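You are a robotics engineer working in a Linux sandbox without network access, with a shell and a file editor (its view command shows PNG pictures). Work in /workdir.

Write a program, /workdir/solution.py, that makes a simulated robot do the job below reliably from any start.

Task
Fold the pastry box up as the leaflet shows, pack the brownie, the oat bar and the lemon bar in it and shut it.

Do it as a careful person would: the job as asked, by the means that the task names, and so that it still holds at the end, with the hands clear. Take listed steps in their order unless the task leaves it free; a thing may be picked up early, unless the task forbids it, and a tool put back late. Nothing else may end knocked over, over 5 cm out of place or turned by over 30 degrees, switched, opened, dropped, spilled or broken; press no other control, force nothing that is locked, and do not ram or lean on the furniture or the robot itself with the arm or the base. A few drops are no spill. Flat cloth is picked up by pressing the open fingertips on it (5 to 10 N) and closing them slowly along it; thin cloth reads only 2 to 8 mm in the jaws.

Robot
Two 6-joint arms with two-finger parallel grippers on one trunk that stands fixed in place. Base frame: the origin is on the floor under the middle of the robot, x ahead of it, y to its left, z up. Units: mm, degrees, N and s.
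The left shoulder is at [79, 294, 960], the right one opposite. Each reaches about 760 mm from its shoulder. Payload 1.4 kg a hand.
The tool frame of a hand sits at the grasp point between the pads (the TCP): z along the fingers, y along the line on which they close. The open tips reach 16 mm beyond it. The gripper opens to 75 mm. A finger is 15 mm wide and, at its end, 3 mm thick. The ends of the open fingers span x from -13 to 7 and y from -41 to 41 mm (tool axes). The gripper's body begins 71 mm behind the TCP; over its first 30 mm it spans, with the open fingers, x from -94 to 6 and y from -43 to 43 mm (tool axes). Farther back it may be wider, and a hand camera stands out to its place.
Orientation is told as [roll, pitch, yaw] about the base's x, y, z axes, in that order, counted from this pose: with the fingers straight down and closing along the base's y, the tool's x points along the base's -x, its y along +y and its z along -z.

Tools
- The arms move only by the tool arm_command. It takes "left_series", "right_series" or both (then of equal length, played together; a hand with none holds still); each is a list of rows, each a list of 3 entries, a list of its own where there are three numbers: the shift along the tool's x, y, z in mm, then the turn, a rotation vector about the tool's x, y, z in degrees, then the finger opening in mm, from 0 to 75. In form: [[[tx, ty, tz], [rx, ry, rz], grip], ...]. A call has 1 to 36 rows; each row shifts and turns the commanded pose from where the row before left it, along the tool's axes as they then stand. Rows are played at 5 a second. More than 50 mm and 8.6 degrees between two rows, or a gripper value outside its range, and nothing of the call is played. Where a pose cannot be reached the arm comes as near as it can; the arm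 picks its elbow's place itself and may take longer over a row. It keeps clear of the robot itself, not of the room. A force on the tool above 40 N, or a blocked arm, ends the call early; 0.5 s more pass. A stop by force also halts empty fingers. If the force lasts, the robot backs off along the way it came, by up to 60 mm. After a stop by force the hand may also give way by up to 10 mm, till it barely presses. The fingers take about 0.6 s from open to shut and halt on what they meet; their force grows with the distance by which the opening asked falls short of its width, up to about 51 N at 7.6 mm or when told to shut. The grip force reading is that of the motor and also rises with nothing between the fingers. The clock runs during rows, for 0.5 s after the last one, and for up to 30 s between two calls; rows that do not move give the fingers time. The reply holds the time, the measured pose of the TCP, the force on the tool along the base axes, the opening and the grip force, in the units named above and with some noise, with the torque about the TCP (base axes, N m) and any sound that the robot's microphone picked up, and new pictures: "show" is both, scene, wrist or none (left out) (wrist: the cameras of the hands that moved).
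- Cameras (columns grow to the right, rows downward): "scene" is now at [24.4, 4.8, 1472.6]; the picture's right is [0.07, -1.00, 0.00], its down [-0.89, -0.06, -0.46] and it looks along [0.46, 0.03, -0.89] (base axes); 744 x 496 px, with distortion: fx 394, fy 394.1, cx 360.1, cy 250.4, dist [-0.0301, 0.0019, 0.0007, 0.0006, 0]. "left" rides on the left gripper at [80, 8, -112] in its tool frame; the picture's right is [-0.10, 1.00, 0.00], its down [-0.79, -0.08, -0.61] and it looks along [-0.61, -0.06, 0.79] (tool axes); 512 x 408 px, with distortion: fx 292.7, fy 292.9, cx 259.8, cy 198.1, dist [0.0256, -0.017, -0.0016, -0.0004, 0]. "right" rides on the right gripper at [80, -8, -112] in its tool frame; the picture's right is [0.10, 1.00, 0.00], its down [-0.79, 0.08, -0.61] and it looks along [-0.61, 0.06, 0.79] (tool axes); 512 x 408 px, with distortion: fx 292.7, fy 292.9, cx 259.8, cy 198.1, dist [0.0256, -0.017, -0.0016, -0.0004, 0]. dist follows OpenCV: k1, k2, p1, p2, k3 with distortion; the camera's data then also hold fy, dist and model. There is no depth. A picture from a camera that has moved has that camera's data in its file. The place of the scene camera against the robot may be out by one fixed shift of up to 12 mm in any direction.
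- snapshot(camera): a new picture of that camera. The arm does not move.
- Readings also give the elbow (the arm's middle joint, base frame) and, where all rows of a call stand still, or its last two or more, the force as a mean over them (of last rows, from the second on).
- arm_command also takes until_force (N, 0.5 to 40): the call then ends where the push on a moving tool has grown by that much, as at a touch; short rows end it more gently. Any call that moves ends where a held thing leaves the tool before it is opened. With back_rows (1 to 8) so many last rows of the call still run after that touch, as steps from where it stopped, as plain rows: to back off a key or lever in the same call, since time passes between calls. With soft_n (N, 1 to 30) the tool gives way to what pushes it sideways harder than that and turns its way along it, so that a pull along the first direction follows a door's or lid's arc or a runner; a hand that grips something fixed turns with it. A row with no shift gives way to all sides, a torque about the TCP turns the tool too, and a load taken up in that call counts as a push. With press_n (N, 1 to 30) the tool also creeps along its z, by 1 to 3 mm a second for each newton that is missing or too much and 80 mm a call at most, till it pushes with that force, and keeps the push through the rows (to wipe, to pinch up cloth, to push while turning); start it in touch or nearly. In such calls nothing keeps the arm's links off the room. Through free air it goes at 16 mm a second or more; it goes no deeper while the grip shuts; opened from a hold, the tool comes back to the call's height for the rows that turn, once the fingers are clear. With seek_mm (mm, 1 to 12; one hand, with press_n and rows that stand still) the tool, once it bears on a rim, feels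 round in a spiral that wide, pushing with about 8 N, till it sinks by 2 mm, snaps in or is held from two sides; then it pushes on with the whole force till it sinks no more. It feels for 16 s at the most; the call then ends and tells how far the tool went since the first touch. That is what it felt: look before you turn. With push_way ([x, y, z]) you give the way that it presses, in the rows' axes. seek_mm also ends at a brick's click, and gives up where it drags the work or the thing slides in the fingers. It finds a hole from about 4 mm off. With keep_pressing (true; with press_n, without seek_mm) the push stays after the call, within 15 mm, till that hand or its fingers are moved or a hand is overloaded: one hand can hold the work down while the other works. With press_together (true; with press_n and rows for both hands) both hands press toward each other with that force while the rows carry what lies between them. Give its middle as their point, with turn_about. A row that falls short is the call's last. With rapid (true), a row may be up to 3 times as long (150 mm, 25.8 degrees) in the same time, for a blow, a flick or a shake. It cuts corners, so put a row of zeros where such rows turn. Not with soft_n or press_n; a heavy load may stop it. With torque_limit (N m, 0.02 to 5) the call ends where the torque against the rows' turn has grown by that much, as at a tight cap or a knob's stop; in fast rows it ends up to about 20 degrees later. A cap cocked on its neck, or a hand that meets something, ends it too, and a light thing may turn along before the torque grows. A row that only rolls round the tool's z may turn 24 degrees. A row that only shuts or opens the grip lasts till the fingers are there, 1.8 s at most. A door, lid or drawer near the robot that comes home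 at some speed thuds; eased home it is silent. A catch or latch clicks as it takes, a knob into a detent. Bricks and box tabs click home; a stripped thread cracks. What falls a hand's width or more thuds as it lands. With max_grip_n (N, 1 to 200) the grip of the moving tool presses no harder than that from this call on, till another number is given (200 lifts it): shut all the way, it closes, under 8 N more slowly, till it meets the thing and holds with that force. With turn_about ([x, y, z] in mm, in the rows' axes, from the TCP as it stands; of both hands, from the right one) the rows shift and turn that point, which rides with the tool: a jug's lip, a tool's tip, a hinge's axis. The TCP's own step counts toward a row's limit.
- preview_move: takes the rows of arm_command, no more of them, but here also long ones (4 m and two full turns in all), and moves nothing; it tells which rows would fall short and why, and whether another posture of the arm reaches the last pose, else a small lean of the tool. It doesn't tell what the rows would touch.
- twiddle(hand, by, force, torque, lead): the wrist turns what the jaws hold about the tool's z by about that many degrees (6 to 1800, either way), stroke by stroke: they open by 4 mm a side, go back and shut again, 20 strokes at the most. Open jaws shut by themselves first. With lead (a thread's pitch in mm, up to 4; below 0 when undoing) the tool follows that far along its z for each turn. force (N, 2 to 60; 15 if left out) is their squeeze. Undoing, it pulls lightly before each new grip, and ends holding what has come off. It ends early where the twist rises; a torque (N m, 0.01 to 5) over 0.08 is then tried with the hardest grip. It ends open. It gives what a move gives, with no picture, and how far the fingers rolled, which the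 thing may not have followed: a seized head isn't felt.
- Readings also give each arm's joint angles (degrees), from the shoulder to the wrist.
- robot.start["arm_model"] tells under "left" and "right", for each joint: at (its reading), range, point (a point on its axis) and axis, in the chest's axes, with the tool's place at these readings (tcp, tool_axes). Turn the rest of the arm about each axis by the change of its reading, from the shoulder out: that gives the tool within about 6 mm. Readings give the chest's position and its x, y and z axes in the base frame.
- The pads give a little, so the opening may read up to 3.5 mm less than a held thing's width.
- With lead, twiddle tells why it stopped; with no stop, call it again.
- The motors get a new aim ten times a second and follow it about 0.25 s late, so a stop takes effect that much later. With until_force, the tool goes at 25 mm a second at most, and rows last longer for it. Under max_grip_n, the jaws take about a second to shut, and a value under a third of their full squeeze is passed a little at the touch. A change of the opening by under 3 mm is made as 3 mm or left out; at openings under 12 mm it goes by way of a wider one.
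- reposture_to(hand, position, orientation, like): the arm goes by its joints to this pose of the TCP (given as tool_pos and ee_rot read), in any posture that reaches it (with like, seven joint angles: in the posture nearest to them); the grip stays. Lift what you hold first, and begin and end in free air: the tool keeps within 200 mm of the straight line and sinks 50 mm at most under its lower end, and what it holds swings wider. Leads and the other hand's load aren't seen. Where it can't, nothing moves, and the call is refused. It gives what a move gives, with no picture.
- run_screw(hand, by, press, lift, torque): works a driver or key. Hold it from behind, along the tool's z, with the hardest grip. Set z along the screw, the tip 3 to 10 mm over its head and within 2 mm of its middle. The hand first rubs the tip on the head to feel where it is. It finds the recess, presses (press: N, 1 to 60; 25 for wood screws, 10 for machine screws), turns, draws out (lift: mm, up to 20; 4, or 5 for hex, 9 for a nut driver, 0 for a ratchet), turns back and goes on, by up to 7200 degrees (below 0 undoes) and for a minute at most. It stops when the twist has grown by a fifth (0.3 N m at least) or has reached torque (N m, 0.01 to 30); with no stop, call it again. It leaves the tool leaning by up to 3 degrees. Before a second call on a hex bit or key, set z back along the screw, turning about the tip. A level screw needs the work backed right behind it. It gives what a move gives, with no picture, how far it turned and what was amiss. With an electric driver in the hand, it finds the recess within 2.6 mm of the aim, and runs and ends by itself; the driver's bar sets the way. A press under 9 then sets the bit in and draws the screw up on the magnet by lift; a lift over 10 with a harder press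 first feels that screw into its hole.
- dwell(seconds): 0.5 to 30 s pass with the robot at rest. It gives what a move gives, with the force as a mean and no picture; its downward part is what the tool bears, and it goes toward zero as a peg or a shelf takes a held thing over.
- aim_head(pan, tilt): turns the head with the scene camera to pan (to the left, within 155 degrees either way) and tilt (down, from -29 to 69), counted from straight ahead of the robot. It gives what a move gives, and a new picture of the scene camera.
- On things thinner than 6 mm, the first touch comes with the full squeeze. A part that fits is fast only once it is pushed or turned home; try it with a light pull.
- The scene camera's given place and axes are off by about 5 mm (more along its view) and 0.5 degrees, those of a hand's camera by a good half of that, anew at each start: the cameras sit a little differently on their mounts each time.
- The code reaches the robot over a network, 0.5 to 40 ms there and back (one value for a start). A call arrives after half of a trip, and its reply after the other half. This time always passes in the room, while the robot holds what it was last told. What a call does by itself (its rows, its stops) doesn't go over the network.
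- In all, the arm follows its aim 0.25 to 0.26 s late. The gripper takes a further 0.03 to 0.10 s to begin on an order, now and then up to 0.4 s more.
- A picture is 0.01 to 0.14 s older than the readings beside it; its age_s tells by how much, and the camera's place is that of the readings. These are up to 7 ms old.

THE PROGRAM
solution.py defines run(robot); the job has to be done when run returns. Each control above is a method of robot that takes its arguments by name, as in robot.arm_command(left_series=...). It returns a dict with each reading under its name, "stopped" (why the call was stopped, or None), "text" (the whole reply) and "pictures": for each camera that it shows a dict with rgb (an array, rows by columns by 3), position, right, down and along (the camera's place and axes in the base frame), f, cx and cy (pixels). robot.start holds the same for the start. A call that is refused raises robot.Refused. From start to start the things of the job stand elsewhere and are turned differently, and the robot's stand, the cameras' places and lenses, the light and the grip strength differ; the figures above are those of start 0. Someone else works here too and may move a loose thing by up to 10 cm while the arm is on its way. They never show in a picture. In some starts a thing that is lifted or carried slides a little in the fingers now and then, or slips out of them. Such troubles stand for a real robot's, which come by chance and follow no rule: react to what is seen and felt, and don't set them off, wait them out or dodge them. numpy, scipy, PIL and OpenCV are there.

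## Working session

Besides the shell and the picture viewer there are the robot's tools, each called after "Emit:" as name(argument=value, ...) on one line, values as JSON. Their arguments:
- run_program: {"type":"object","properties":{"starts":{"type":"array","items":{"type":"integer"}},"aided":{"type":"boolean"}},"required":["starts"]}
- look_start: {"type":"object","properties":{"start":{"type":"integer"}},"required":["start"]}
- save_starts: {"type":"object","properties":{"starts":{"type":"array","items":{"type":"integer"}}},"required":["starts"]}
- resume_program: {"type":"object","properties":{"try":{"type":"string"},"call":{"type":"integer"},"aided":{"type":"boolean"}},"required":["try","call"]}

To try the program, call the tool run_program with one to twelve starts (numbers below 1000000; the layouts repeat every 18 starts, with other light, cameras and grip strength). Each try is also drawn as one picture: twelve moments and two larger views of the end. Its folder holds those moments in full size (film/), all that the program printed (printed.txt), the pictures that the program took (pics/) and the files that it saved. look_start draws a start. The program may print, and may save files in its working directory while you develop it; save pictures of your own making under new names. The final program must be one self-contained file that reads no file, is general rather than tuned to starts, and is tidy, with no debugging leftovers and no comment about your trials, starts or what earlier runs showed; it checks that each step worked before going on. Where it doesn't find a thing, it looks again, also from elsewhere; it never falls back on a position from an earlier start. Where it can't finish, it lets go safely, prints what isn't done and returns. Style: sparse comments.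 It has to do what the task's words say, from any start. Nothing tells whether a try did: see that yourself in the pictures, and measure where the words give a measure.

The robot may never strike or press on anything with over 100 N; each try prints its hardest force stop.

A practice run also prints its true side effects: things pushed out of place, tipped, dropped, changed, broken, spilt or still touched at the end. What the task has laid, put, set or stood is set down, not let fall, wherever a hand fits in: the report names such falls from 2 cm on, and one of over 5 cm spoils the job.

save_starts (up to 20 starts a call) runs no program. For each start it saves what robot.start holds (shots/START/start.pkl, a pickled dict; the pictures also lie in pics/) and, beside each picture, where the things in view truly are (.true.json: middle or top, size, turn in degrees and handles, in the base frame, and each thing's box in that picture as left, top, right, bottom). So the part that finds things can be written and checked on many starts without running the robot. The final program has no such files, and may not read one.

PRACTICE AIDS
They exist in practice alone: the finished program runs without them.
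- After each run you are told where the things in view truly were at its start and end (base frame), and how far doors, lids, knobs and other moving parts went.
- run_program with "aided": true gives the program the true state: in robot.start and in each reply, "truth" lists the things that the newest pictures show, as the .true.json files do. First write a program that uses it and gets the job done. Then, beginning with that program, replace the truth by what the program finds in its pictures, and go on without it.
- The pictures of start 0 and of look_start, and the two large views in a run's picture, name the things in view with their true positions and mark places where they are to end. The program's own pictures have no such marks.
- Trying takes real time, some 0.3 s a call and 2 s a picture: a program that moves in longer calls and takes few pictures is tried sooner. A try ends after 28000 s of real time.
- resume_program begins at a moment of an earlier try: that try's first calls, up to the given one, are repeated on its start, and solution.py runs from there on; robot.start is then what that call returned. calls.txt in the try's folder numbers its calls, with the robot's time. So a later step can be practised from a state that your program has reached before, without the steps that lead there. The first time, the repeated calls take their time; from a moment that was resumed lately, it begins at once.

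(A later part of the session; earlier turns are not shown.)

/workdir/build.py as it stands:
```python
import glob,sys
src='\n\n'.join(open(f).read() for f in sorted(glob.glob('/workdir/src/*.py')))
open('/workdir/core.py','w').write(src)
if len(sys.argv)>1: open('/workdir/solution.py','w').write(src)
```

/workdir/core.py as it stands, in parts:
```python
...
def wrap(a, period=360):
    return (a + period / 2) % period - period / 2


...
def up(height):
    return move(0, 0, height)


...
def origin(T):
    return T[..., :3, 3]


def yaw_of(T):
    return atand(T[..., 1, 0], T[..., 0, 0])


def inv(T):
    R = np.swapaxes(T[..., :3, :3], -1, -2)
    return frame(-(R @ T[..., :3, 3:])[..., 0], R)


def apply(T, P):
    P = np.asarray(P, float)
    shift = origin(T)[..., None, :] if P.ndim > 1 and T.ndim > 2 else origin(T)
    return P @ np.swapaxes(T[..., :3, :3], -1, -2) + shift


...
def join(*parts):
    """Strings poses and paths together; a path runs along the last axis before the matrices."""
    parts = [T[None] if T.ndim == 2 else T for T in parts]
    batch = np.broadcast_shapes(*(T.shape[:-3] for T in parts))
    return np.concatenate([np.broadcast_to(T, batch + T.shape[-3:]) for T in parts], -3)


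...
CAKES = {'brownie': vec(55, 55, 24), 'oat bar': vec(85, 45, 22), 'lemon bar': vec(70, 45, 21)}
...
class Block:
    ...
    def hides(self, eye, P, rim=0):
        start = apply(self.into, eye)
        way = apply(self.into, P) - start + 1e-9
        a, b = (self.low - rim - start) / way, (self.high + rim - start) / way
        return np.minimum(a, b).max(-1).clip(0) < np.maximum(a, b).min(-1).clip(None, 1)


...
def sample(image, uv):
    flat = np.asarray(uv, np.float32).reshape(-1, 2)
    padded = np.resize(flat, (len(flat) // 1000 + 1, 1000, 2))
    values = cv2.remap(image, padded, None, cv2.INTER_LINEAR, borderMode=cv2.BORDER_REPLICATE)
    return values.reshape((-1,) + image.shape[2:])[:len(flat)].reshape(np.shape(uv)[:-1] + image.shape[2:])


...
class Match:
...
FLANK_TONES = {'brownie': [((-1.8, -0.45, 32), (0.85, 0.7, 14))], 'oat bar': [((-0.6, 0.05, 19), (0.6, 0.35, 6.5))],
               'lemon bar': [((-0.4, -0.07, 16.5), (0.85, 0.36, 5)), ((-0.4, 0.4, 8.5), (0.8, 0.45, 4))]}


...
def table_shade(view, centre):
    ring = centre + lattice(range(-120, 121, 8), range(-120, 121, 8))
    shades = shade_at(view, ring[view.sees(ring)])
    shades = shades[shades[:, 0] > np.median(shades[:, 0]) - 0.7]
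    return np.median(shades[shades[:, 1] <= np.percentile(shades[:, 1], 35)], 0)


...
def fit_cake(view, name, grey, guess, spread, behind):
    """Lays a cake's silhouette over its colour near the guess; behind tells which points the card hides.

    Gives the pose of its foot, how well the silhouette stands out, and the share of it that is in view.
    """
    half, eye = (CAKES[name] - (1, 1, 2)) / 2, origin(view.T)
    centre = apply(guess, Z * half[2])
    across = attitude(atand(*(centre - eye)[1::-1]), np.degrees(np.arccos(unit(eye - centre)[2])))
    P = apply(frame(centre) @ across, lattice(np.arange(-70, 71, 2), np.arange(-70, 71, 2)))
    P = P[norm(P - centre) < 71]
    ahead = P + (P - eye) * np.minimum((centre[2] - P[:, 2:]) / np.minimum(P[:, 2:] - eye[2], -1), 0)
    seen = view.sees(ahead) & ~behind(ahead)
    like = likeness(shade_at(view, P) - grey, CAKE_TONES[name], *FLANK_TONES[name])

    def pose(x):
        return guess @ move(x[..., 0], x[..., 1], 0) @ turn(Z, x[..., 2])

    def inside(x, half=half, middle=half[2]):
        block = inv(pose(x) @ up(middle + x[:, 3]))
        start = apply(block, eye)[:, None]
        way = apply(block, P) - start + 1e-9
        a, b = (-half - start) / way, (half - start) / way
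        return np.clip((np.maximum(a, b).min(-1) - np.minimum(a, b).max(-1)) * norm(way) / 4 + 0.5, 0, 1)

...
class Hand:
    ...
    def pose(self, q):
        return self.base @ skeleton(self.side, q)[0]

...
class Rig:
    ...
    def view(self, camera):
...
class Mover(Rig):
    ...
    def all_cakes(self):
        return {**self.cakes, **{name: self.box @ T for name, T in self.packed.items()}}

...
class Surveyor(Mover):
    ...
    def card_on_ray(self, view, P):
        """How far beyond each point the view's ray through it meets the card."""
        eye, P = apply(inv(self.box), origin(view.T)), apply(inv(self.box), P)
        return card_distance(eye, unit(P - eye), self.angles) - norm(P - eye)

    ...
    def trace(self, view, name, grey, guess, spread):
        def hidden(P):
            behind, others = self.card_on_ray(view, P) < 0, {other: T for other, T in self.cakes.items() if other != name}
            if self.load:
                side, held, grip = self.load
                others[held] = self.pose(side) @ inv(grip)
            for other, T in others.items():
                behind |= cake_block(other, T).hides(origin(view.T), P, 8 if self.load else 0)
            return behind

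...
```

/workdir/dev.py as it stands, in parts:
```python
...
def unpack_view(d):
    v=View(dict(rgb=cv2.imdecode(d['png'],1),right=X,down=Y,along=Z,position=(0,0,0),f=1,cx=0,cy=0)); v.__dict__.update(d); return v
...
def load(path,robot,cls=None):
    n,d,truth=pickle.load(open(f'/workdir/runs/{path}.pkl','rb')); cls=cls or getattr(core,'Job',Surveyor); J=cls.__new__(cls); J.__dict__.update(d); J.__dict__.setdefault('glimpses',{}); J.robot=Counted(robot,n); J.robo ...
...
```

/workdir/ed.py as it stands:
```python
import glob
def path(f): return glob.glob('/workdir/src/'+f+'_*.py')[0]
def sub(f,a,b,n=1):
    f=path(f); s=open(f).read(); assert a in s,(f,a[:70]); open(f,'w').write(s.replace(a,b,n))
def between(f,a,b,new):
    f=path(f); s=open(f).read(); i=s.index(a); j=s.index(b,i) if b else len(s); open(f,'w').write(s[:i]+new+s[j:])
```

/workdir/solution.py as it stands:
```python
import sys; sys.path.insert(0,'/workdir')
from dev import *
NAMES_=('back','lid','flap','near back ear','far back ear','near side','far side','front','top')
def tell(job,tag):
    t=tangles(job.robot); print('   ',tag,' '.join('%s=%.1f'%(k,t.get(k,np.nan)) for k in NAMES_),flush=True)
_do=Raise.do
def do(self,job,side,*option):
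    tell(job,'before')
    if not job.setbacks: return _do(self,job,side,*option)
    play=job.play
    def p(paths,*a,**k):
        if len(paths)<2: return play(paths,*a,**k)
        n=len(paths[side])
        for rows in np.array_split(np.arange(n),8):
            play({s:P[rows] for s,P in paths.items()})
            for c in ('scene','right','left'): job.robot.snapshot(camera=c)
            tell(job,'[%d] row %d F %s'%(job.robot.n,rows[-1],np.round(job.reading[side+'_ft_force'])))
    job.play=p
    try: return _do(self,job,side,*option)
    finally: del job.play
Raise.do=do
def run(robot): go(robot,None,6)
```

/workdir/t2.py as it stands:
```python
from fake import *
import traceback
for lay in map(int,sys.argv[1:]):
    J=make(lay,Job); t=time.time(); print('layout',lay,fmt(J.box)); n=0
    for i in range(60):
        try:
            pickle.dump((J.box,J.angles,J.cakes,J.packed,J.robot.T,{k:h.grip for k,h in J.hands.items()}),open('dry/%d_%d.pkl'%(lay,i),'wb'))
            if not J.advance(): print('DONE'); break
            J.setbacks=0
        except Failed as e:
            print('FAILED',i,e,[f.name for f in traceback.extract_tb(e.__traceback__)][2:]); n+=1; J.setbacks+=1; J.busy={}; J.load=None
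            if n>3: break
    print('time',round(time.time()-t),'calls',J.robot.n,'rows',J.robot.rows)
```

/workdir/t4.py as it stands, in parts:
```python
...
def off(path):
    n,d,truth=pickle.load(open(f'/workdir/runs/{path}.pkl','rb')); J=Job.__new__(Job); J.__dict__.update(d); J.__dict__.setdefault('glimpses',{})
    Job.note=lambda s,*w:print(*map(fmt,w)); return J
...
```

```bash
cd /workdir && cp core.py core_old.py && cat > e1.py <<'EOF'
from ed import *
sub('e',"""               'lemon bar': [((-0.4, -0.07, 16.5), (0.85, 0.36, 5)), ((-0.4, 0.4, 8.5), (0.8, 0.45, 4))]}
""","""               'lemon bar': [((-0.4, 0.4, 8.5), (0.8, 0.45, 4))]}
CRUSTS = {'lemon bar': 9}  # the height of a base that looks too much like the card or the table to go by
""")
sub('e',"""    half, eye = (CAKES[name] - (1, 1, 2)) / 2, origin(view.T)
    centre = apply(guess, Z * half[2])
""","""    crust, eye = CRUSTS.get(name, 0), origin(view.T)
    half = (CAKES[name] - (1, 1, 2 + crust)) / 2
    centre = apply(guess, Z * (crust + half[2]))
""")
sub('e',"block = inv(pose(x) @ up(middle + x[:, 3]))","block = inv(pose(x) @ up(crust + middle + x[:, 3]))")
sub('g',"""            behind, others = self.card_on_ray(view, P) < 0, {other: T for other, T in self.cakes.items() if other != name}
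""","""            behind = (self.card_on_ray(view, P) < 0) | self.blocks[-1].hides(origin(view.T), P)
            others = {other: T for other, T in self.cakes.items() if other != name}
""")
EOF
python3 e1.py && python3 build.py && sed -n '/^class Block/,/^def furniture/p;/^def leaflet_block/,/^$/p' src/c_box.py; grep -n "leaflet" src/*.py; sed -n 1,140p dev.py
```

```text
class Block:
    def __init__(self, T, low, high):
        self.T, self.into, self.low, self.high = T, inv(T), np.array(low, float), np.array(high, float)

    def distance(self, P):
        """Signed distance of points from the block."""
        beyond = abs(apply(self.into, P) - (self.high + self.low) / 2) - (self.high - self.low) / 2
        x, y, z = np.moveaxis(beyond, -1, 0)
        deepest = np.maximum(np.maximum(x, y), z)
        return np.where(deepest < 0, deepest, np.sqrt(np.maximum(x, 0) ** 2 + np.maximum(y, 0) ** 2 + np.maximum(z, 0) ** 2))

    def hides(self, eye, P, rim=0):
        start = apply(self.into, eye)
        way = apply(self.into, P) - start + 1e-9
        a, b = (self.low - rim - start) / way, (self.high + rim - start) / way
        return np.minimum(a, b).max(-1).clip(0) < np.maximum(a, b).min(-1).clip(None, 1)


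CHEST = Block(np.eye(4), (-100, -421, 797), (169, 421, 862))
NECK = Block(np.eye(4), (-70, -60, 860), (65, 60, 1600))
SHOULDERS = {side: Block(frame(shoulder_of(side)), (-48, -48, -100), (48, 48, 90)) for side in SIDE}
TABLE_SIZE = vec(1100, 700)
LEAFLET_SIZE, LEAFLET_LEAN = vec(420, 316), 33


def furniture(table):
def leaflet_block(foot):
    return Block(foot @ turn(X, 90 - LEAFLET_LEAN), (-LEAFLET_SIZE[0] / 2, 0, -150), (LEAFLET_SIZE[0] / 2, LEAFLET_SIZE[1], 0))

src/a_math.py:1:"""Folds the pastry box as its leaflet shows, packs the three cakes and shuts the lid."""
src/c_box.py:200:def leaflet_block(foot):
src/e_find.py:203:    """The table's frame, the frame at the middle of the leaflet's foot, and the shade of the table."""
src/e_find.py:225:        leaflet = whiteness(T @ move(0, 445, 0), lattice(range(-200, 201, 50), range(20, 221, 50)))
src/e_find.py:227:        return edges.sum(1) + 0.3 * covered.sum(1) + 0.5 * leaflet.sum(1) - 15 * askew
src/g_survey.py:98:        self.table, self.leaflet, self.greys['scene'] = find_room(views, self.box)
src/g_survey.py:99:        self.blocks = furniture(self.table) + [leaflet_block(self.leaflet)]
src/k_lid.py:225:    """The leaflet's steps that are still to be done; shift changes the order among like ones."""
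# development wrapper: call counter, truth, checkpoints
import sys,pickle,os,time
sys.path.insert(0,'/workdir')
import core
from core import *
np.set_printoptions(precision=1,suppress=True,linewidth=200)
class Counted:
    def __init__(s,robot,n=0): s.r=robot; s.n=n; s.start=robot.start; s.Refused=robot.Refused; s.truth={}; s.fresh=[]; s.job=None; s.log=open('log.pkl','wb'); s.take(robot.start)
    def take(s,r):
        for t in r.get('truth') or []:
            if t['name']!='lid': s.truth[t['name'].replace('pastry box ','')]=t
        if r.get('truth'): s.fresh=[t['name'].replace('pastry box ','') for t in r['truth'] if t['name']!='lid']
    def __getattr__(s,k):
        f=getattr(s.r,k)
        def g(**a):
            s.n+=1
            try: r=f(**a)
            except s.Refused as e: print('  [%d] REFUSED'%s.n,k,e); s.n-=1; raise
            s.take(r)
            J=s.job; pickle.dump((s.n,k,a,{x:v for x,v in r.items() if x not in ('pictures','text','truth')},J and {x:h.command for x,h in J.hands.items()}),s.log); s.log.flush()
            for k2 in r:
                if not k2.startswith(('left','right','chest','head pan','time','text','pictures','truth','stop','taken')) or (k2=='stopped' and r[k2]): print('  [%d]'%s.n,k2,str(r[k2]).replace('the commanded pose is now the measured one','').replace('stopped in ','')[:110])
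            for l in r['text'].split('\n'):
                if l.split(':')[0] not in r and 'joints allow' not in l and l.strip(): print('  [%d] TEXT'%s.n,l[:200])
            return r
        return g
def fmt(w):
    if isinstance(w,np.ndarray) and w.shape==(4,4): return '(%.1f %.1f %.0f y%.1f)'%(*origin(w)-(0,0,740),yaw_of(w))
    if isinstance(w,dict): return '{'+' '.join(f'{k}={fmt(v)}' for k,v in w.items())+'}'
    return '%.1f'%w if isinstance(w,(float,np.floating)) else str(w)
SHORT={'front':'front wall','top':'wall top','inner':'inner wall','back':'back wall','lid':'lid','flap':'lid flap'}
for a,b in (('near','left'),('far','right')): SHORT.update({a+' side':b+' side',a+' front ear':b+' front ear',a+' back ear':b+' back ear',a+' wing':b+' lid wing'})
def tangles(r,fresh=False): return {k:r.truth[v]['now'] for k,v in SHORT.items() if v in r.truth and 'now' in r.truth[v] and (not fresh or v in r.fresh)}
def tbox(r):
    t=r.truth.get('pastry box'); return None if t is None else on_table(*t['centre'][:2],t['yaw'])
def pack_view(v):
    d={k:x for k,x in v.__dict__.items() if k not in ('rgb','colour','red','warm','tint')}; d['png']=cv2.imencode('.png',v.rgb)[1]; return d
def unpack_view(d):
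    v=View(dict(rgb=cv2.imdecode(d['png'],1),right=X,down=Y,along=Z,position=(0,0,0),f=1,cx=0,cy=0)); v.__dict__.update(d); return v
def note(s,*w):
    r=s.robot
    if w[0]=='observe':
        _,box,ang,agree,expected,views=w; tb=tbox(r); ta=tangles(r)
        pickle.dump(dict(views=[pack_view(v) for v in views],before=s.box,angles=dict(s.angles),box=box,found=ang,tbox=tb,tangles=ta,fresh=tangles(r,True)),open('obs_%04d.pkl'%r.n,'wb'))
        w=('observe',box,'%d/%d'%(agree,expected),*['%s %.0f>%.0f (%.0f)'%(k,s.angles.get(k,0),v,ta.get(k,np.nan)) for k,v in ang.items()])
        if tb is not None: w+=('err',np.r_[origin(box)[:2]-origin(tb)[:2],wrap(yaw_of(box)-yaw_of(tb))])
    if w[0]=='close':
        pickle.dump(dict(view=pack_view(w[-1]),name=w[1],near=s.cakes[w[1]],found=w[2],truth=r.truth.get(w[1])),open('close_%04d.pkl'%r.n,'wb')); w=w[:-1]
    if w[0]=='aim':
        pickle.dump(dict(view=pack_view(w[-1]),box=s.box,angles=dict(s.angles)),open('aim_%04d.pkl'%r.n,'wb'))
        if norm(w[1])<2.5: return
        w=('aim',w[1][:2],w[2],w[3][0][:2],w[3][1])
    if w[0]=='still': pickle.dump(dict(view=pack_view(w[-1]),name=w[1],near=s.cakes[w[1]]),open('still_%04d.pkl'%r.n,'wb')); w=w[:-1]
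    if w[0] in ('close','cake') and w[1] in r.truth: t=r.truth[w[1]]; w+=('true',np.array(t['centre'][:2]),t['yaw'])
    if w[0]=='sure' and w[1]<1.5 and w[3]>0.8*w[4]: return
    if w[0]=='calibrated': w=w[:-1]
    print('[%d]'%r.n,*map(fmt,w),flush=True)
core.Surveyor.note=note
def save(name,J):
    r,rd=J.robot,J.reading; J.robot=None; J.reading={k:v for k,v in rd.items() if k!='pictures'}
    pickle.dump((r.n,J.__dict__,r.truth),open(name+'.pkl','wb')); J.robot,J.reading=r,rd; print('CHECKPOINT',name,'call',r.n)
def load(path,robot,cls=None):
    n,d,truth=pickle.load(open(f'/workdir/runs/{path}.pkl','rb')); cls=cls or getattr(core,'Job',Surveyor); J=cls.__new__(cls); J.__dict__.update(d); J.__dict__.setdefault('glimpses',{}); J.robot=Counted(robot,n); J.robot.truth={**truth,**J.robot.truth}; J.robot.job=J; return J
def quiet(J): J.robot.aim_head(pan=150,tilt=-25)
def begin(robot,cls=None):
    J=(cls or getattr(core,'Job',Planner))(Counted(robot)); J.robot.job=J; return J
def calls(path):
    f=open('/workdir/runs/'+path+'/log.pkl','rb'); out=[]
    while True:
        try: out.append(pickle.load(f))
        except EOFError: return out
_settle=Rig.settle
def settle(s,side):
    c=s.hands[side].command; d,a=apart(c,read_pose(s.reading,side))
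    if d>6 or a>2:
        q=joints_for(side,c); S=arm_spheres(side,q,s.opening(side)); g=CHEST.distance(S[:-3])-RADII[:-3]
        print('  [%d] HELD'%s.robot.n,side,'%.1f %.1f'%(d,a),'q',q,'dq',np.delete(s.reading[side+'_joint angles'],2)-q,'tip',apply(c,TIP),'chest',g.argmin(),g.min().round(),'F',s.reading[side+'_ft_force'])
    _settle(s,side)
Rig.settle=settle
_adv=core.Job.advance
def advance(s):
    if hasattr(s.robot,'truth'):
        r,rd=s.robot,s.reading; s.robot=None; s.reading={k:v for k,v in rd.items() if k!='pictures'}; d=dict(s.__dict__); d['last_view']=pack_view(s.last_view)
        d['hands']={k:copy.copy(h) for k,h in s.hands.items()}
        for h in d['hands'].values(): h.tips=[]
        pickle.dump((r.n,d,r.truth),open('ck%04d.pkl'%r.n,'wb')); s.robot,s.reading=r,rd
        ta=tangles(r); bad={k:'%.0f/%.0f'%(s.angles.get(k,0),v) for k,v in ta.items() if abs(s.angles.get(k,0)-v)>9}
        if bad: print('  off:',bad)
    return _adv(s)
core.Job.advance=advance
def resume(path,robot):
    J=load(path,robot)
    if isinstance(J.last_view,dict): J.last_view=unpack_view(J.last_view)
    return J
def go(robot,path=None,stop=4):
    J=resume(path,robot) if path else begin(robot)
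    if path: J.survey=lambda:None
    count=[0]
    def note2(*w):
        note(J,*w)
        if w[0]=='TROUBLE':
            count[0]+=1
            if count[0]>=stop: raise SystemError('enough')
    core.Surveyor.note=lambda s,*w:note2(*w)
    if path:
        del J.survey; core.Surveyor.survey=lambda s:None
    try: J.work(); print('ALL DONE')
    except (Failed,SystemError) as e: print('GAVE UP',e)
    except Exception:
        import traceback; print('CRASH',traceback.format_exc()[-900:])
    print('final',{k:round(v) for k,v in tangles(J.robot).items()}); quiet(J)

def spy(J,*names):
    J.robot.snapshot(camera='scene'); t=tangles(J.robot,True); return ' '.join('%s=%.1f'%(k,t.get(k,np.nan)) for k in names)
def trace(J,side,*names):
    """prints the truth after every move"""
    play=Rig.play
    def p(s,*a,**k):
        try: play(s,*a,**k)
        finally:
            T=inv(s.box)@s.pose(side); print('   [%d]'%s.robot.n,spy(s,*names),'tip',apply(T,TIP),'o %.1f g %.1f'%(s.opening(side),s.squeeze(side)),np.round(s.reading[side+'_ft_force']))
    Rig.play=p
def one(robot,path):
    J=resume(path,robot); return J
def to_file(): sys.stdout=open('full.txt','w',buffering=1)
_go=go
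def go(*a): to_file(); _go(*a)
def until(test):
    """makes the job end when test(job) holds at the start of an advance"""
    adv=core.Job.advance
    def a(s):
        if test(s): raise SystemError('stop here')
        return adv(s)
    core.Job.advance=a
```

```bash
cd /workdir && cat t4.py | head -20; cat > t9.py <<'EOF'
import dev,pickle,sys,glob,random
from core import *
import core,core_old
from dev import unpack_view
from t4 import off
new=core.fit_cake
def both(J,v,grey,guess,spread,t):
    out=[]
    for f in (core_old.fit_cake,new):
        core.fit_cake=f
        T,shown,seen=J.trace(v,'lemon bar',grey,guess,spread)
        out.append('%6.1f %5.1f %5.1f %.2f %.2f'%(wrap(yaw_of(T)-t['yaw'],180),*(origin(T)-origin(guess))[:2],shown,seen))
    return ' | '.join(out)
if sys.argv[1]=='scene':
  random.seed(1)
  for run in sorted(glob.glob('runs/123_*'))+sorted(glob.glob('runs/111_*')):
    cks=sorted(glob.glob(run+'/ck*.pkl'))
    for f in ([cks[0]]+random.sample(cks,3) if '1019' not in run else cks[::2]):
        J=off(f[5:-4]); t=pickle.load(open(f,'rb'))[2].get('lemon bar'); T=J.all_cakes().get('lemon bar')
        if T is None: continue
        print(f[5:-4],'P' if 'lemon bar' in J.packed else ' ',both(J,J.last_view,J.greys['scene'],T,(5,5,10),t),flush=True)
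else:
  for f in sorted(glob.glob('runs/123*/close_*.pkl')):
    d=pickle.load(open(f,'rb'))
    if d['name']!='lemon bar' or not d['truth']: continue
    ck=[c for c in sorted(glob.glob(f[:-14]+'ck*.pkl')) if int(c[-8:-4])<=int(f[-8:-4])][-1]
    J=off(ck[5:-4]); v=unpack_view(d['view'])
    print(f[5:-4],both(J,v,table_shade(v,origin(d['near'])),d['near'],(8,8,30),d['truth']),flush=True)
EOF
export OMP_NUM_THREADS=1 OPENBLAS_NUM_THREADS=1; (timeout 500 python3 t9.py scene > t9a.txt 2>&1 &) ; timeout 500 python3 t9.py close > t9b.txt 2>&1; sleep 20; cat t9b.txt; cat t9a.txt
```

```text
import dev,pickle,core,time
from core import *
from dev import fmt
def off(path):
    n,d,truth=pickle.load(open(f'/workdir/runs/{path}.pkl','rb')); J=Job.__new__(Job); J.__dict__.update(d); J.__dict__.setdefault('glimpses',{})
    Job.note=lambda s,*w:print(*map(fmt,w)); return J
if __name__=='__main__':
    J=off('111_start322/ck0844'); print(fmt(J.box),fmt(J.angles),J.cakes.keys())
    steps=remaining(J.angles); print([s.name for s in steps]); print(J.rate(steps[-1],J.box[None],3))
    t=time.time(); print(fmt(J.best_place(steps,()))); print(time.time()-t)
    rng=np.random.default_rng(0); boxes=on_table(*rng.uniform((230,-200,-25),(560,260,85),(600,3)).T)
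    m=J.rate(steps[-1],boxes,1)[0]; print((m>1).mean(),(m>4).mean(),(m>8).mean(),(m>15).mean())
123_start1013/close_0080    3.5  -0.4   6.2 0.80 1.00 |   -0.9  -4.2   0.9 0.86 1.00
123_start1013/close_0084    0.2   1.2  -6.8 0.85 1.00 |   -1.0  -1.8  -6.6 0.91 1.00
123_start1013/close_0214   -5.5  -4.8  11.4 0.77 1.00 |   -3.6  -6.2  11.0 0.82 1.00
123_start1013/close_0216    0.1   0.3   1.6 0.82 1.00 |   -0.2  -0.4   0.9 0.86 1.00
123_start1013/close_0450    0.8  -1.6  -2.5 0.83 1.00 |    0.4  -1.3  -2.2 0.85 1.00
123_start1013/close_0923    1.4  -1.8   3.4 0.80 1.00 |    0.4  -3.0   3.3 0.84 1.00
123_start1015/close_0054    0.8  -5.2  -4.6 0.90 1.00 |    0.7  -4.4  -5.9 0.89 1.00
123_start1015/close_0658   -0.1   6.1  -0.8 0.88 1.00 |   -0.9   5.8  -0.8 0.87 1.00
123_start1019/close_0068   17.7   6.6  -7.2 0.70 1.00 |   -0.2  -5.5  -2.0 0.82 1.00
123_start1019/close_0070   -3.3  -2.3   8.3 0.74 1.00 |    0.5 -11.1   8.5 0.83 1.00
123_start1019/close_0072   17.2   4.2  -7.4 0.71 1.00 |    0.1  -8.1  -1.2 0.81 1.00
123_start1019/close_0074   -6.5  -3.0   3.5 0.72 1.00 |   -1.9 -10.6   3.9 0.82 1.00
123_start1019/close_0077   15.4   1.6  -5.0 0.72 1.00 |   -2.2  -7.9   1.0 0.83 1.00
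123_start1019/close_0079   -5.7  -1.9   5.6 0.73 1.00 |   -1.4 -12.0   6.0 0.83 1.00
123_start1019/close_0081   14.9   3.7  -5.8 0.70 1.00 |   -2.1  -9.0   1.7 0.83 1.00
123_start1019/close_0083   -6.8  -3.1   5.0 0.72 1.00 |   -3.2 -13.4   6.6 0.82 1.00
123_start1019/close_0086   17.7   2.5  -4.3 0.70 1.00 |   -1.8  -9.6   2.4 0.84 1.00
123_start1019/close_0088   -4.7  -2.8   6.5 0.73 1.00 |   -1.9 -12.1   6.7 0.82 1.00
123_start1019/close_0090   13.3   1.1  -4.4 0.71 1.00 |   -3.5  -7.4  -0.9 0.82 1.00
123_start1019/close_0092   39.6   1.2   8.3 0.72 1.00 |    3.8 -11.3   6.1 0.84 1.00
123_start1019/close_0095   -1.1  -7.7  -1.7 0.79 1.00 |    3.1 -11.7  -4.5 0.85 1.00
123_start1019/close_0097   22.0   8.6  -7.0 0.71 1.00 |   -2.5  -3.4  -2.9 0.83 1.00
123_start1019/close_0099   -1.3  -5.7   7.3 0.75 1.00 |    0.1 -13.4   6.7 0.84 1.00
123_start1019/close_0101   17.8   4.8  -6.7 0.70 1.00 |    0.1  -7.5  -1.7 0.82 1.00
123_start1019/close_0106   -9.6  -2.0   4.2 0.73 1.00 |   -1.3  -9.0   3.3 0.80 1.00
123_start1019/close_0118   -0.0  -7.4  -3.8 0.62 0.94 |    0.4  -9.5  -1.1 0.63 0.91
123_start1019/close_0125    0.3  -0.1  -4.8 0.57 0.86 |   -0.3  -3.9  -2.6 0.58 0.83
123_start1019/close_0132   -0.5  -1.2  -2.7 0.49 0.80 |    0.0  -5.1  -0.5 0.49 0.77
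123_start1019/close_0139   -1.5  -1.2  -1.4 0.58 0.87 |   -0.2  -3.7   0.2 0.58 0.85
123_start1019/close_0146   -0.8   0.7   2.8 0.23 0.39 |   -2.6  -1.3   3.5 0.26 0.43
123_start1019/close_0150    0.3   0.7   5.2 0.24 0.45 |   -2.6   0.5   4.4 0.28 0.50
123_start1020/close_0056   14.8 -30.0  -7.3 0.30 1.00 |   29.0 -25.8  -2.4 0.15 1.00
123_start1020/close_0144    1.0  -4.0  -1.9 0.86 1.00 |    1.4  -4.2  -1.8 0.86 1.00
123_start1020/close_0736    0.9   3.2   3.5 0.82 1.00 |    0.9   3.5   4.1 0.81 1.00
123_start1022/close_0179   -0.1   8.7  -1.9 0.84 1.00 |    0.1   5.8  -2.5 0.88 1.00
123_start1022/close_0183    0.0  -9.1   2.4 0.85 1.00 |    1.4  -7.6   3.4 0.86 1.00
123_start1022/close_0363   -0.4  -1.4   5.6 0.84 1.00 |    0.3  -1.0   4.9 0.86 1.00
123_start1022/close_0861    0.6  -0.6  -3.5 0.90 1.00 |    0.7  -0.7  -3.6 0.89 1.00
123_start1023/close_0624    0.7  -2.5   0.8 0.86 1.00 |    1.6  -2.4   1.1 0.87 1.00
123_start1024/close_0061   -0.2   6.2  -0.7 0.93 1.00 |    0.1   8.1  -1.6 0.91 1.00
123_start1024/close_0916    0.7   7.5   3.1 0.92 1.00 |    0.4   7.9   3.1 0.91 1.00
123_start1024/close_0918    1.2  -1.3   2.3 0.91 1.00 |    0.5  -0.8   2.5 0.92 1.00
123_start1025/close_0755    0.5   1.4   2.3 0.87 1.00 |   -0.7   2.3   2.4 0.86 1.00
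123_start1027/close_0189   -0.6  -0.4  -0.2 0.88 1.00 |    0.1  -1.2   0.2 0.88 1.00
123_start1027/close_0839   -2.0   8.9   3.0 0.78 1.00 |    0.2   8.5   3.7 0.76 1.00
123_start1028/close_0134   -3.2  24.0   4.6 -0.00 1.00 |    5.9  35.6  19.2 0.00 1.00
123_start1028/close_0138   -0.7   6.7   2.2 0.84 1.00 |    0.4   7.7   2.7 0.83 1.00
123_start1028/close_0536   -0.6   1.6  -0.4 0.75 1.00 |   -0.4  -0.1   1.4 0.79 1.00
123_start1028/close_0934   -1.4   1.4  -0.5 0.79 1.00 |   -0.3   1.8   0.0 0.81 1.00
123_start1031/close_0056   -0.7   0.9   2.8 0.87 1.00 |    0.5   1.6   3.8 0.87 1.00
123_start1031/close_0190    0.8   0.8   0.4 0.91 1.00 |   -0.1   3.1  -0.2 0.89 1.00
123_start1031/close_0445    0.9   3.6   1.6 0.88 1.00 |    0.3   4.3   2.4 0.87 1.00
123_start1031/close_0907   -0.1  -2.9   2.3 0.88 1.00 |    0.2  -2.2   2.5 0.88 1.00
123_start1033/close_0055    0.0  -0.9  -5.7 0.86 1.00 |    0.2  -2.1  -3.8 0.89 1.00
123_start1033/close_0757    2.9  -1.2  -1.3 0.86 1.00 |   -0.9  -2.2  -2.1 0.90 1.00
123_start1033/close_0769    0.4   1.8   0.5 0.86 1.00 |   -0.1   1.6   0.7 0.85 1.00
Traceback (most recent call last):
  File "/workdir/t9.py", line 21, in <module>
    print(f[5:-4],'P' if 'lemon bar' in J.packed else ' ',both(J,J.last_view,J.greys['scene'],T,(5,5,10),t),flush=True)
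                                                          ~~~~^^^^^^^^^^^^^^^^^^^^^^^^^^^^^^^^^^^^^^^^^^^^^
  File "/workdir/t9.py", line 11, in both
    T,shown,seen=J.trace(v,'lemon bar',grey,guess,spread)
                 ~~~~~~~^^^^^^^^^^^^^^^^^^^^^^^^^^^^^^^^^
  File "/workdir/core.py", line 1469, in trace
    return fit_cake(view, name, grey, guess, spread, hidden)
  File "/workdir/core_old.py", line 882, in fit_cake
    half, eye = (CAKES[name] - (1, 1, 2)) / 2, origin(view.T)
                                                      ^^^^^^
AttributeError: 'dict' object has no attribute 'T'
```

```bash
cd /workdir && sed -i 's/both(J,J.last_view,/both(J,unpack_view(J.last_view),/' t9.py && export OMP_NUM_THREADS=1 OPENBLAS_NUM_THREADS=1; timeout 560 python3 t9.py scene > t9a.txt 2>&1; cat t9a.txt | cut -c5-
```

```text
start1013/ck0078     -1.7  -0.1   0.2 0.85 1.00 |   -1.1  -3.5  -0.4 0.82 1.00
start1013/ck0291      0.4   1.6  -4.4 0.36 0.48 |   -3.0  -1.3  -1.3 0.39 0.48
start1013/ck0894     -2.2   0.3   2.9 0.03 0.05 |    1.1  -4.4   4.7 0.03 0.04
start1013/ck0162      0.5   0.2  11.3 0.89 1.00 |    1.0  -1.5  10.4 0.82 1.00
start1015/ck0052     -2.4   0.0   0.0 -0.00 0.00 |   -2.4   0.0   0.0 0.00 0.00
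start1015/ck0269      2.3   8.5  -2.4 0.81 1.00 |   -2.4   7.7  -0.2 0.78 1.00
start1015/ck0109      0.0   0.0   0.0 -0.00 0.00 |    0.0   0.0   0.0 -0.00 0.00
start1015/ck0417      0.4  10.9   0.4 0.63 0.72 |    1.2   5.6   3.3 0.63 0.73
start1019/ck0055     -0.7   0.3  -0.1 0.90 1.00 |   -1.0  -3.9  -0.9 0.81 1.00
start1019/ck0075     -2.5  -5.0   1.4 0.09 0.12 |   -7.0 -10.9  -0.7 0.09 0.13
start1019/ck0093     39.6   0.0   0.0 -0.00 0.00 |   39.6   0.0   0.0 0.00 0.00
start1019/ck0115     -0.9  -5.1   0.8 0.89 1.00 |   -2.0  -9.1  -0.4 0.81 1.00
start1019/ck0130    -11.7   0.8 -18.2 0.45 1.00 |   -2.8  -2.7 -17.7 0.41 1.00
start1019/ck0144    -34.6  -4.7  11.9 -0.00 0.84 |  -42.3  -2.1   9.9 -0.00 0.86
start1020/ck0052      0.9   0.0   0.0 0.00 0.00 |    0.9   0.0   0.0 0.00 0.00
start1020/ck0699      1.6   0.0   0.0 -0.00 0.00 |    1.6   0.0   0.0 -0.00 0.00
start1020/ck0721      1.6   0.0   0.0 -0.00 0.00 |    1.6   0.0   0.0 -0.00 0.00
start1020/ck0632      1.6   0.0   0.0 -0.00 0.00 |    1.6   0.0   0.0 -0.00 0.00
start1022/ck0054      5.8  -0.5  -0.0 0.84 1.00 |    5.7  -4.0  -0.8 0.80 1.00
start1022/ck0538      0.6   0.0   0.0 0.00 0.00 |    0.6   0.0   0.0 0.00 0.00
start1022/ck0216      2.0  -2.3   4.4 0.03 0.05 |    6.0  -6.3   5.1 0.02 0.04
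start1022/ck0877 P    3.7  -0.5  -0.2 0.75 0.92 |    1.2  -1.2   0.8 0.84 0.96
start1023/ck0052      1.2   0.0   0.0 0.00 0.00 |    1.2   0.0   0.0 0.00 0.00
start1023/ck0052      1.2   0.0   0.0 0.00 0.00 |    1.2   0.0   0.0 0.00 0.00
start1023/ck0635 P   -2.0  -3.2  -2.2 0.63 0.96 |    0.9  -4.2  -2.9 0.76 0.96
start1023/ck0609      2.0   0.2   0.1 0.79 0.88 |    3.2  -2.3   3.2 0.80 0.90
start1024/ck0054     -0.8  10.6  -1.2 0.85 0.99 |   -1.4   7.3  -0.7 0.83 0.99
start1024/ck0749      1.8   6.3   3.7 0.88 1.00 |    1.3   6.7   4.1 0.84 1.00
start1024/ck0794      2.1   8.6   3.7 0.88 1.00 |    2.1   6.9   4.4 0.84 1.00
start1024/ck0054     -0.8  10.6  -1.2 0.85 0.99 |   -1.4   7.3  -0.7 0.83 0.99
start1025/ck0053      4.2   0.0   0.0 0.00 0.00 |    4.2   0.0   0.0 0.00 0.00
start1025/ck0685      2.1   2.2  -0.9 0.87 1.00 |    1.5  -1.7   0.0 0.83 1.00
start1025/ck0492      3.3   1.6  -0.5 0.87 1.00 |    3.2  -2.1  -0.1 0.82 1.00
start1025/ck0433      4.2   0.0   0.0 0.00 0.00 |    4.2   0.0   0.0 0.00 0.00
start1027/ck0054      0.2   0.0   0.0 -0.00 0.00 |    0.2   0.0   0.0 -0.00 0.00
start1027/ck0185      0.2   0.0   0.0 -0.00 0.00 |    0.2   0.0   0.0 -0.00 0.00
start1027/ck0622     -0.5   0.0   0.0 0.00 0.00 |   -0.5   0.0   0.0 0.00 0.00
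start1027/ck0074      0.6   0.2  -0.3 -0.00 0.00 |    0.2   0.0   0.0 -0.00 0.00
start1028/ck0079      2.2   0.5  -0.2 0.85 1.00 |   -0.8  -2.0  -0.6 0.85 1.00
start1028/ck0093     -0.8   0.7   0.1 0.87 1.00 |   -0.7  -1.5  -0.5 0.86 1.00
start1028/ck0984 P    0.1   0.0   0.0 -0.00 0.00 |    0.1   0.0   0.0 0.00 0.00
start1028/ck0861     -2.7 -10.2   3.4 0.87 0.98 |   -4.5 -11.8   1.3 0.79 0.97
start1031/ck0054     -1.0   3.5   0.7 0.86 1.00 |   -1.1   1.4   0.1 0.83 1.00
start1031/ck0054     -1.0   3.5   0.7 0.86 1.00 |   -1.1   1.4   0.1 0.83 1.00
start1031/ck0722     -3.6  -0.7   2.7 0.10 0.14 |   -2.5  -4.8   2.6 0.07 0.10
start1031/ck0399      0.8   0.0   0.0 0.00 0.00 |    0.8   0.0   0.0 0.00 0.00
start1033/ck0053     -1.9   0.0   0.0 0.00 0.00 |   -1.9   0.0   0.0 0.00 0.00
start1033/ck0652     -0.8   0.0   0.0 0.00 0.00 |   -0.8   0.0   0.0 0.00 0.00
start1033/ck0065     -0.2   0.9  -0.6 0.78 0.88 |   -0.6  -2.2   2.5 0.80 0.90
start1033/ck0755     -0.8   0.0   0.0 0.00 0.00 |   -0.8   0.0   0.0 0.00 0.00
start306/ck0055      0.0  -0.4  -0.3 0.90 1.00 |   -0.0  -3.4  -1.5 0.84 1.00
start306/ck0511      0.6   1.1   5.7 0.07 0.07 |    0.6   0.9   5.9 0.08 0.08
start306/ck0768      0.2   4.5   0.7 0.84 1.00 |    0.2   3.7   1.1 0.85 1.00
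start306/ck0823      0.2   5.2   0.5 0.84 1.00 |    0.2   3.5   1.1 0.84 1.00
start307/ck0054      0.2   0.0   0.0 -0.00 0.00 |    0.2   0.0   0.0 -0.00 0.00
start307/ck0491      0.2   0.0   0.0 0.00 0.00 |    0.2   0.0   0.0 0.00 0.00
start307/ck0652      1.2   3.4   4.5 0.85 1.00 |    0.4   2.7   3.2 0.87 1.00
start307/ck0768      0.2   0.0   0.0 0.00 0.00 |    0.2   0.0   0.0 0.00 0.00
start308/ck0054     -0.2   0.6   0.2 0.84 1.00 |   -1.7  -0.6  -0.2 0.83 1.00
start308/ck0507     -3.7 -10.4  -1.6 0.87 1.00 |   -3.7 -13.7  -1.7 0.81 1.00
start308/ck0072     -0.2   0.7   0.1 0.85 1.00 |   -0.2  -0.6  -0.2 0.84 1.00
start308/ck0762      0.8  -7.3   1.8 0.08 0.10 |   -2.4  -6.9   1.5 0.09 0.10
start310/ck0053     -0.2   0.0   0.0 0.00 0.00 |   -0.2   0.0   0.0 0.00 0.00
start310/ck0844 P    5.0   3.6   1.4 0.79 0.95 |    1.5   2.9   2.0 0.89 0.99
start310/ck0170      1.2   5.3   9.3 0.85 1.00 |   -4.7   6.0   9.9 0.86 1.00
start310/ck0354     -0.3  -0.3  -2.0 0.46 0.52 |    0.9  -1.3  -3.2 0.50 0.55
start312/ck0077     -1.3  -1.2   0.1 0.06 0.07 |    0.5  -0.7   1.7 0.07 0.08
start312/ck0636      0.1  -0.2  -0.8 0.36 0.40 |    1.1  -2.2  -1.7 0.38 0.43
start312/ck0303      1.4   2.9   0.8 0.90 1.00 |    1.6   0.3   1.6 0.83 1.00
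start312/ck0694      0.7  -0.1  -0.8 0.37 0.41 |    1.4  -2.3  -1.9 0.38 0.43
start313/ck0053     -1.2   0.0   0.0 0.00 0.00 |   -1.2   0.0   0.0 0.00 0.00
start313/ck0727 P   -0.4   2.3  -0.4 0.67 1.00 |    0.8  -1.6   0.9 0.88 1.00
start313/ck0666     -0.3   0.0   0.0 -0.00 0.00 |   -0.3   0.0   0.0 -0.00 0.00
start313/ck0380     -0.3   0.0   0.0 -0.00 0.00 |   -0.3   0.0   0.0 -0.00 0.00
start315/ck0055      0.7  -1.6  -2.0 0.87 1.00 |    0.6  -5.4  -2.6 0.81 1.00
start315/ck0892      0.8   0.5  -1.5 0.08 0.09 |   -3.3  -0.2  -2.2 0.07 0.08
start315/ck1301      0.4   0.6  -1.6 0.08 0.10 |   -4.3   1.9  -2.6 0.08 0.10
start316/ck0055      1.5  -0.2   0.0 0.91 1.00 |    0.9  -2.9   0.3 0.87 1.00
start316/ck0718 P    5.5   0.1   1.5 0.73 1.00 |    0.9  -0.4   2.4 0.89 1.00
start316/ck0731 P    2.6  -0.9   2.3 0.73 1.00 |    0.4  -0.3   2.1 0.90 1.00
start316/ck0626      1.5  -0.7  -0.1 0.91 1.00 |    1.4  -2.6   0.2 0.87 1.00
start319/ck0055     -0.0   0.0   0.0 0.00 0.00 |   -0.0   0.0   0.0 0.00 0.00
start319/ck0860     -0.6  -6.8   6.1 0.32 0.35 |   -2.6  -4.3  10.5 0.38 0.42
start319/ck0084     20.8   0.0   0.0 -0.00 0.00 |   20.8   0.0   0.0 0.00 0.00
start319/ck0748     -2.3  -7.6   6.9 0.37 0.40 |   -3.1  -3.9  10.6 0.42 0.47
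start321/ck0052      1.3   0.0   0.0 0.00 0.00 |    1.3   0.0   0.0 0.00 0.00
start321/ck0244      0.3   0.7  -2.3 0.54 0.61 |   -3.0  -3.4  -0.8 0.56 0.64
start321/ck0526      1.3   0.0   0.0 0.00 0.00 |    1.3   0.0   0.0 0.00 0.00
start321/ck0528      1.3   0.0   0.0 0.00 0.00 |    1.3   0.0   0.0 0.00 0.00
start322/ck0054     -1.5   0.8  -0.2 0.88 0.99 |   -1.7  -1.1   0.1 0.86 0.99
start322/ck0691      2.4   7.3   0.2 0.89 1.00 |    1.5   5.0   1.0 0.85 1.00
start322/ck0715      2.4   7.0   0.3 0.90 1.00 |    1.7   5.1   1.0 0.86 1.00
start322/ck0983 P   25.5   9.7   8.1 -0.08 1.00 |   14.9   3.7  -1.0 0.00 1.00
start330/ck0077     -0.9  -0.7   1.5 0.07 0.08 |   -1.8  -1.8   2.1 0.07 0.09
start330/ck0415      2.0   0.0   0.0 0.00 0.00 |    2.0   0.0   0.0 0.00 0.00
start330/ck0745      0.0   0.0   0.0 0.00 0.00 |    0.0   0.0   0.0 0.00 0.00
start330/ck0945 P   -0.1   0.0   0.0 0.00 0.00 |   -0.1   0.0   0.0 0.00 0.00
```

```bash
cd /workdir && python3 build.py && cat dry.sh && (time ./dry.sh 1 2) 2>&1 | tail -12
```

```text
#!/bin/bash
export OMP_NUM_THREADS=1 OPENBLAS_NUM_THREADS=1
printf "%s\n" ${@:-$(seq 0 17)} | xargs -P2 -I{} sh -c 'python3 t2.py {} > dry/{}.txt 2>&1'
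for i in ${@:-$(seq 0 17)}; do echo $i $(grep -c slide dry/$i.txt)s $(grep -c drag dry/$i.txt)d $(grep -c carry dry/$i.txt)c $(grep -c 'rake ' dry/$i.txt)t $(grep -c limit dry/$i.txt)L $(grep -c FAILED dry/$i.txt)F $(tail -2 dry/$i.txt | cut -c1-70); done
1 2s 1d 4c 0t 0L 0F DONE time 72 calls 470 rows 4346
2 4s 4d 7c 0t 0L 0F DONE time 107 calls 556 rows 5298

real	1m47.731s
user	2m51.780s
sys	0m6.097s
```

```bash
cd /workdir && cat src/l_run.py; cat devsol.py; cat strip.py | head -60
```

```text
# ---------------------------------------------------------------- the job

# How the front wall lies if its tabs have come out of their slots again.
SPRUNG = ({'front': 51, 'top': 38, 'inner': 70}, {'front': 20, 'top': 38, 'inner': 66})


class Job(Planner):
    placed = False

    def advance(self):
        """Does the next thing; tells whether there was any."""
        steps = remaining(self.angles)
        if not steps:
            return False
        if self.missing():
            self.seek_cakes()
        if any(self.park(name) for name in self.nearest_first() if self.far_off(name)):
            return True
        least, self.placed = 1 if self.placed else 4, False
        step = next((s for s in (remaining(self.angles, shift)[0] for shift in range(4)) if self.can(s, least)), None)
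        if step is None:
            self.place_for(steps)
            self.placed = True
        elif not isinstance(step, Close) or not self.cakes:
            self.perform(step)
        elif not any(self.pack(name) for name in self.nearest_first()):
            self.place_for(steps, list(self.cakes))
        return True

    def unload(self):
        """Puts a cake that is still in the hand back, or else down where it is."""
        side, name, grip = self.load
        self.wait(1)
        if self.holds_cake():
            with contextlib.suppress(Failed):
                return self.set_down(self.cakes[name])
        if self.holds_cake():
            height = origin(self.pose(side) @ inv(grip))[2] - TABLE
            with contextlib.suppress(Failed):
                self.go(side, up(-np.linspace(0, height, 20)) @ self.pose(side), until_force=8)
        self.load, self.cakes[name] = None, self.pose(side) @ inv(grip)
        self.lose(name)

    def let_go(self):
        """Sets down what the hands hold and draws them out, the working hand before its helper."""
        if self.load:
            self.unload()
        for side, way in reversed(list(self.busy.items())):
            with contextlib.suppress(Failed):
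                if way is None:
                    self.go(side, self.pose(side))
                else:
                    i = np.argmin(sum(apart(way, self.pose(side))))
                    self.go(side, join(line(self.hands[side].aim, way[i], 6, 3), way[i // 2:i + 1][::-1]))
            with contextlib.suppress(Failed):
                self.set_grip(side, max(self.opening(side) + 16, 36) if self.opening(side) > 0.8 else 0, 4, max_grip_n=200)
                self.withdraw(side, 55)
        self.busy = {}
        self.angles = {**self.angles, 'tilt': 0}

    def recover(self, trouble):
        self.let_go()
        step, guesses = self.doing, SPRUNG if isinstance(trouble, WallMissed) else ()
        if step:
            for side in SIDE:
                self.stand_aside(side, card=apply(self.box, step.swept))
            fixed = WALLS if locked(self.angles) else ('top',)
            loose = {name: 12 for name in step.touch if name not in fixed and (name == step.name or name not in EARS)}
            self.observe(loose, guesses=(*step.guesses, *guesses))
            step.review(self.angles)
        else:
            self.observe(guesses=guesses)
        self.doing = None

    def work(self):
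        self.survey()
        troubles, upset = 0, None
        for _ in range(110):
            try:
                if upset:
                    self.recover(upset)
                upset = None
                if not self.advance():
                    return
                self.setbacks = 0
            except Failed as trouble:
                self.note('TROUBLE', trouble)
                troubles, self.setbacks, upset = troubles + 1, self.setbacks + 1, upset or trouble
                if troubles > 20 or self.setbacks > 9:
                    raise
        raise Failed('it takes too many attempts')


def run(robot):
    job = Job(robot)
    try:
        job.work()
    except Exception as trouble:
        with contextlib.suppress(robot.Refused):
            job.let_go()
        undone = [step.name for step in remaining(job.angles)] + [name for name in CAKES if name not in job.packed]
        print(f'Gave up, as {trouble}. Not folded or packed:', ', '.join(undone))
import sys; sys.path.insert(0,'/workdir')
from dev import *
def run(robot): go(robot,None,9)
# writes the final solution.py: core.py without the development notes
import ast,subprocess,sys
subprocess.run([sys.executable,'/workdir/build.py'])
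src=open('/workdir/core.py').read(); lines=src.split('\n'); drop=set()
def is_note(n): return isinstance(n,ast.Expr) and isinstance(n.value,ast.Call) and isinstance(n.value.func,ast.Attribute) and n.value.func.attr=='note'
for n in ast.walk(ast.parse(src)):
    if is_note(n) or isinstance(n,ast.If) and all(map(is_note,n.body)) and not n.orelse: drop|=set(range(n.lineno-1,n.end_lineno))
    if isinstance(n,ast.FunctionDef) and n.name=='note': drop|=set(range(n.lineno-2,n.end_lineno))
out='\n'.join(l for i,l in enumerate(lines) if i not in drop)
tree=ast.parse(out)
for f in ast.walk(tree):
    if isinstance(f,ast.FunctionDef):
        names=[n for n in ast.walk(f) if isinstance(n,ast.Name)]
        unused={n.id for n in names if isinstance(n.ctx,ast.Store)}-{n.id for n in names if isinstance(n.ctx,ast.Load)}-{'_'}
        if unused: print('unused in',f.name,unused)
used={n.id for n in ast.walk(tree) if isinstance(n,ast.Name) and isinstance(n.ctx,ast.Load)}|{n.attr for n in ast.walk(tree) if isinstance(n,ast.Attribute) and isinstance(n.ctx,ast.Load)}
for n in ast.walk(tree):
    if isinstance(n,(ast.FunctionDef,ast.ClassDef)) and n.name not in used and not n.name.startswith('__') and n.name!='run': print('never used',n.name)
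    if isinstance(n,ast.Attribute) and isinstance(n.ctx,ast.Store) and n.attr not in used: print('never read',n.attr)
for n in tree.body:
    if isinstance(n,ast.Assign):
        for t in ast.walk(n):
            if isinstance(t,ast.Name) and isinstance(t.ctx,ast.Store) and t.id not in used: print('unused constant',t.id)
open(sys.argv[1] if len(sys.argv)>1 else '/workdir/final.py','w').write(out); print(len(out.split('\n')),'lines; longest',max(map(len,out.split('\n'))))
```

```bash
cd /workdir && python3 strip.py solution.py && cp solution.py bak/final124.py && mkdir -p bak/src124 && cp src/* bak/src124/ && grep -n "^import\|^from\|open(\|pickle\|truth\|note(" solution.py; python3 -c "import solution; print('ok')"
```

```text
3014 lines; longest 155
2:import contextlib
3:import copy
4:import functools
5:import itertools
6:import math
7:import re
9:import cv2
10:import numpy as np
11:from scipy.optimize import least_squares
12:from scipy.spatial.transform import Rotation
ok
```

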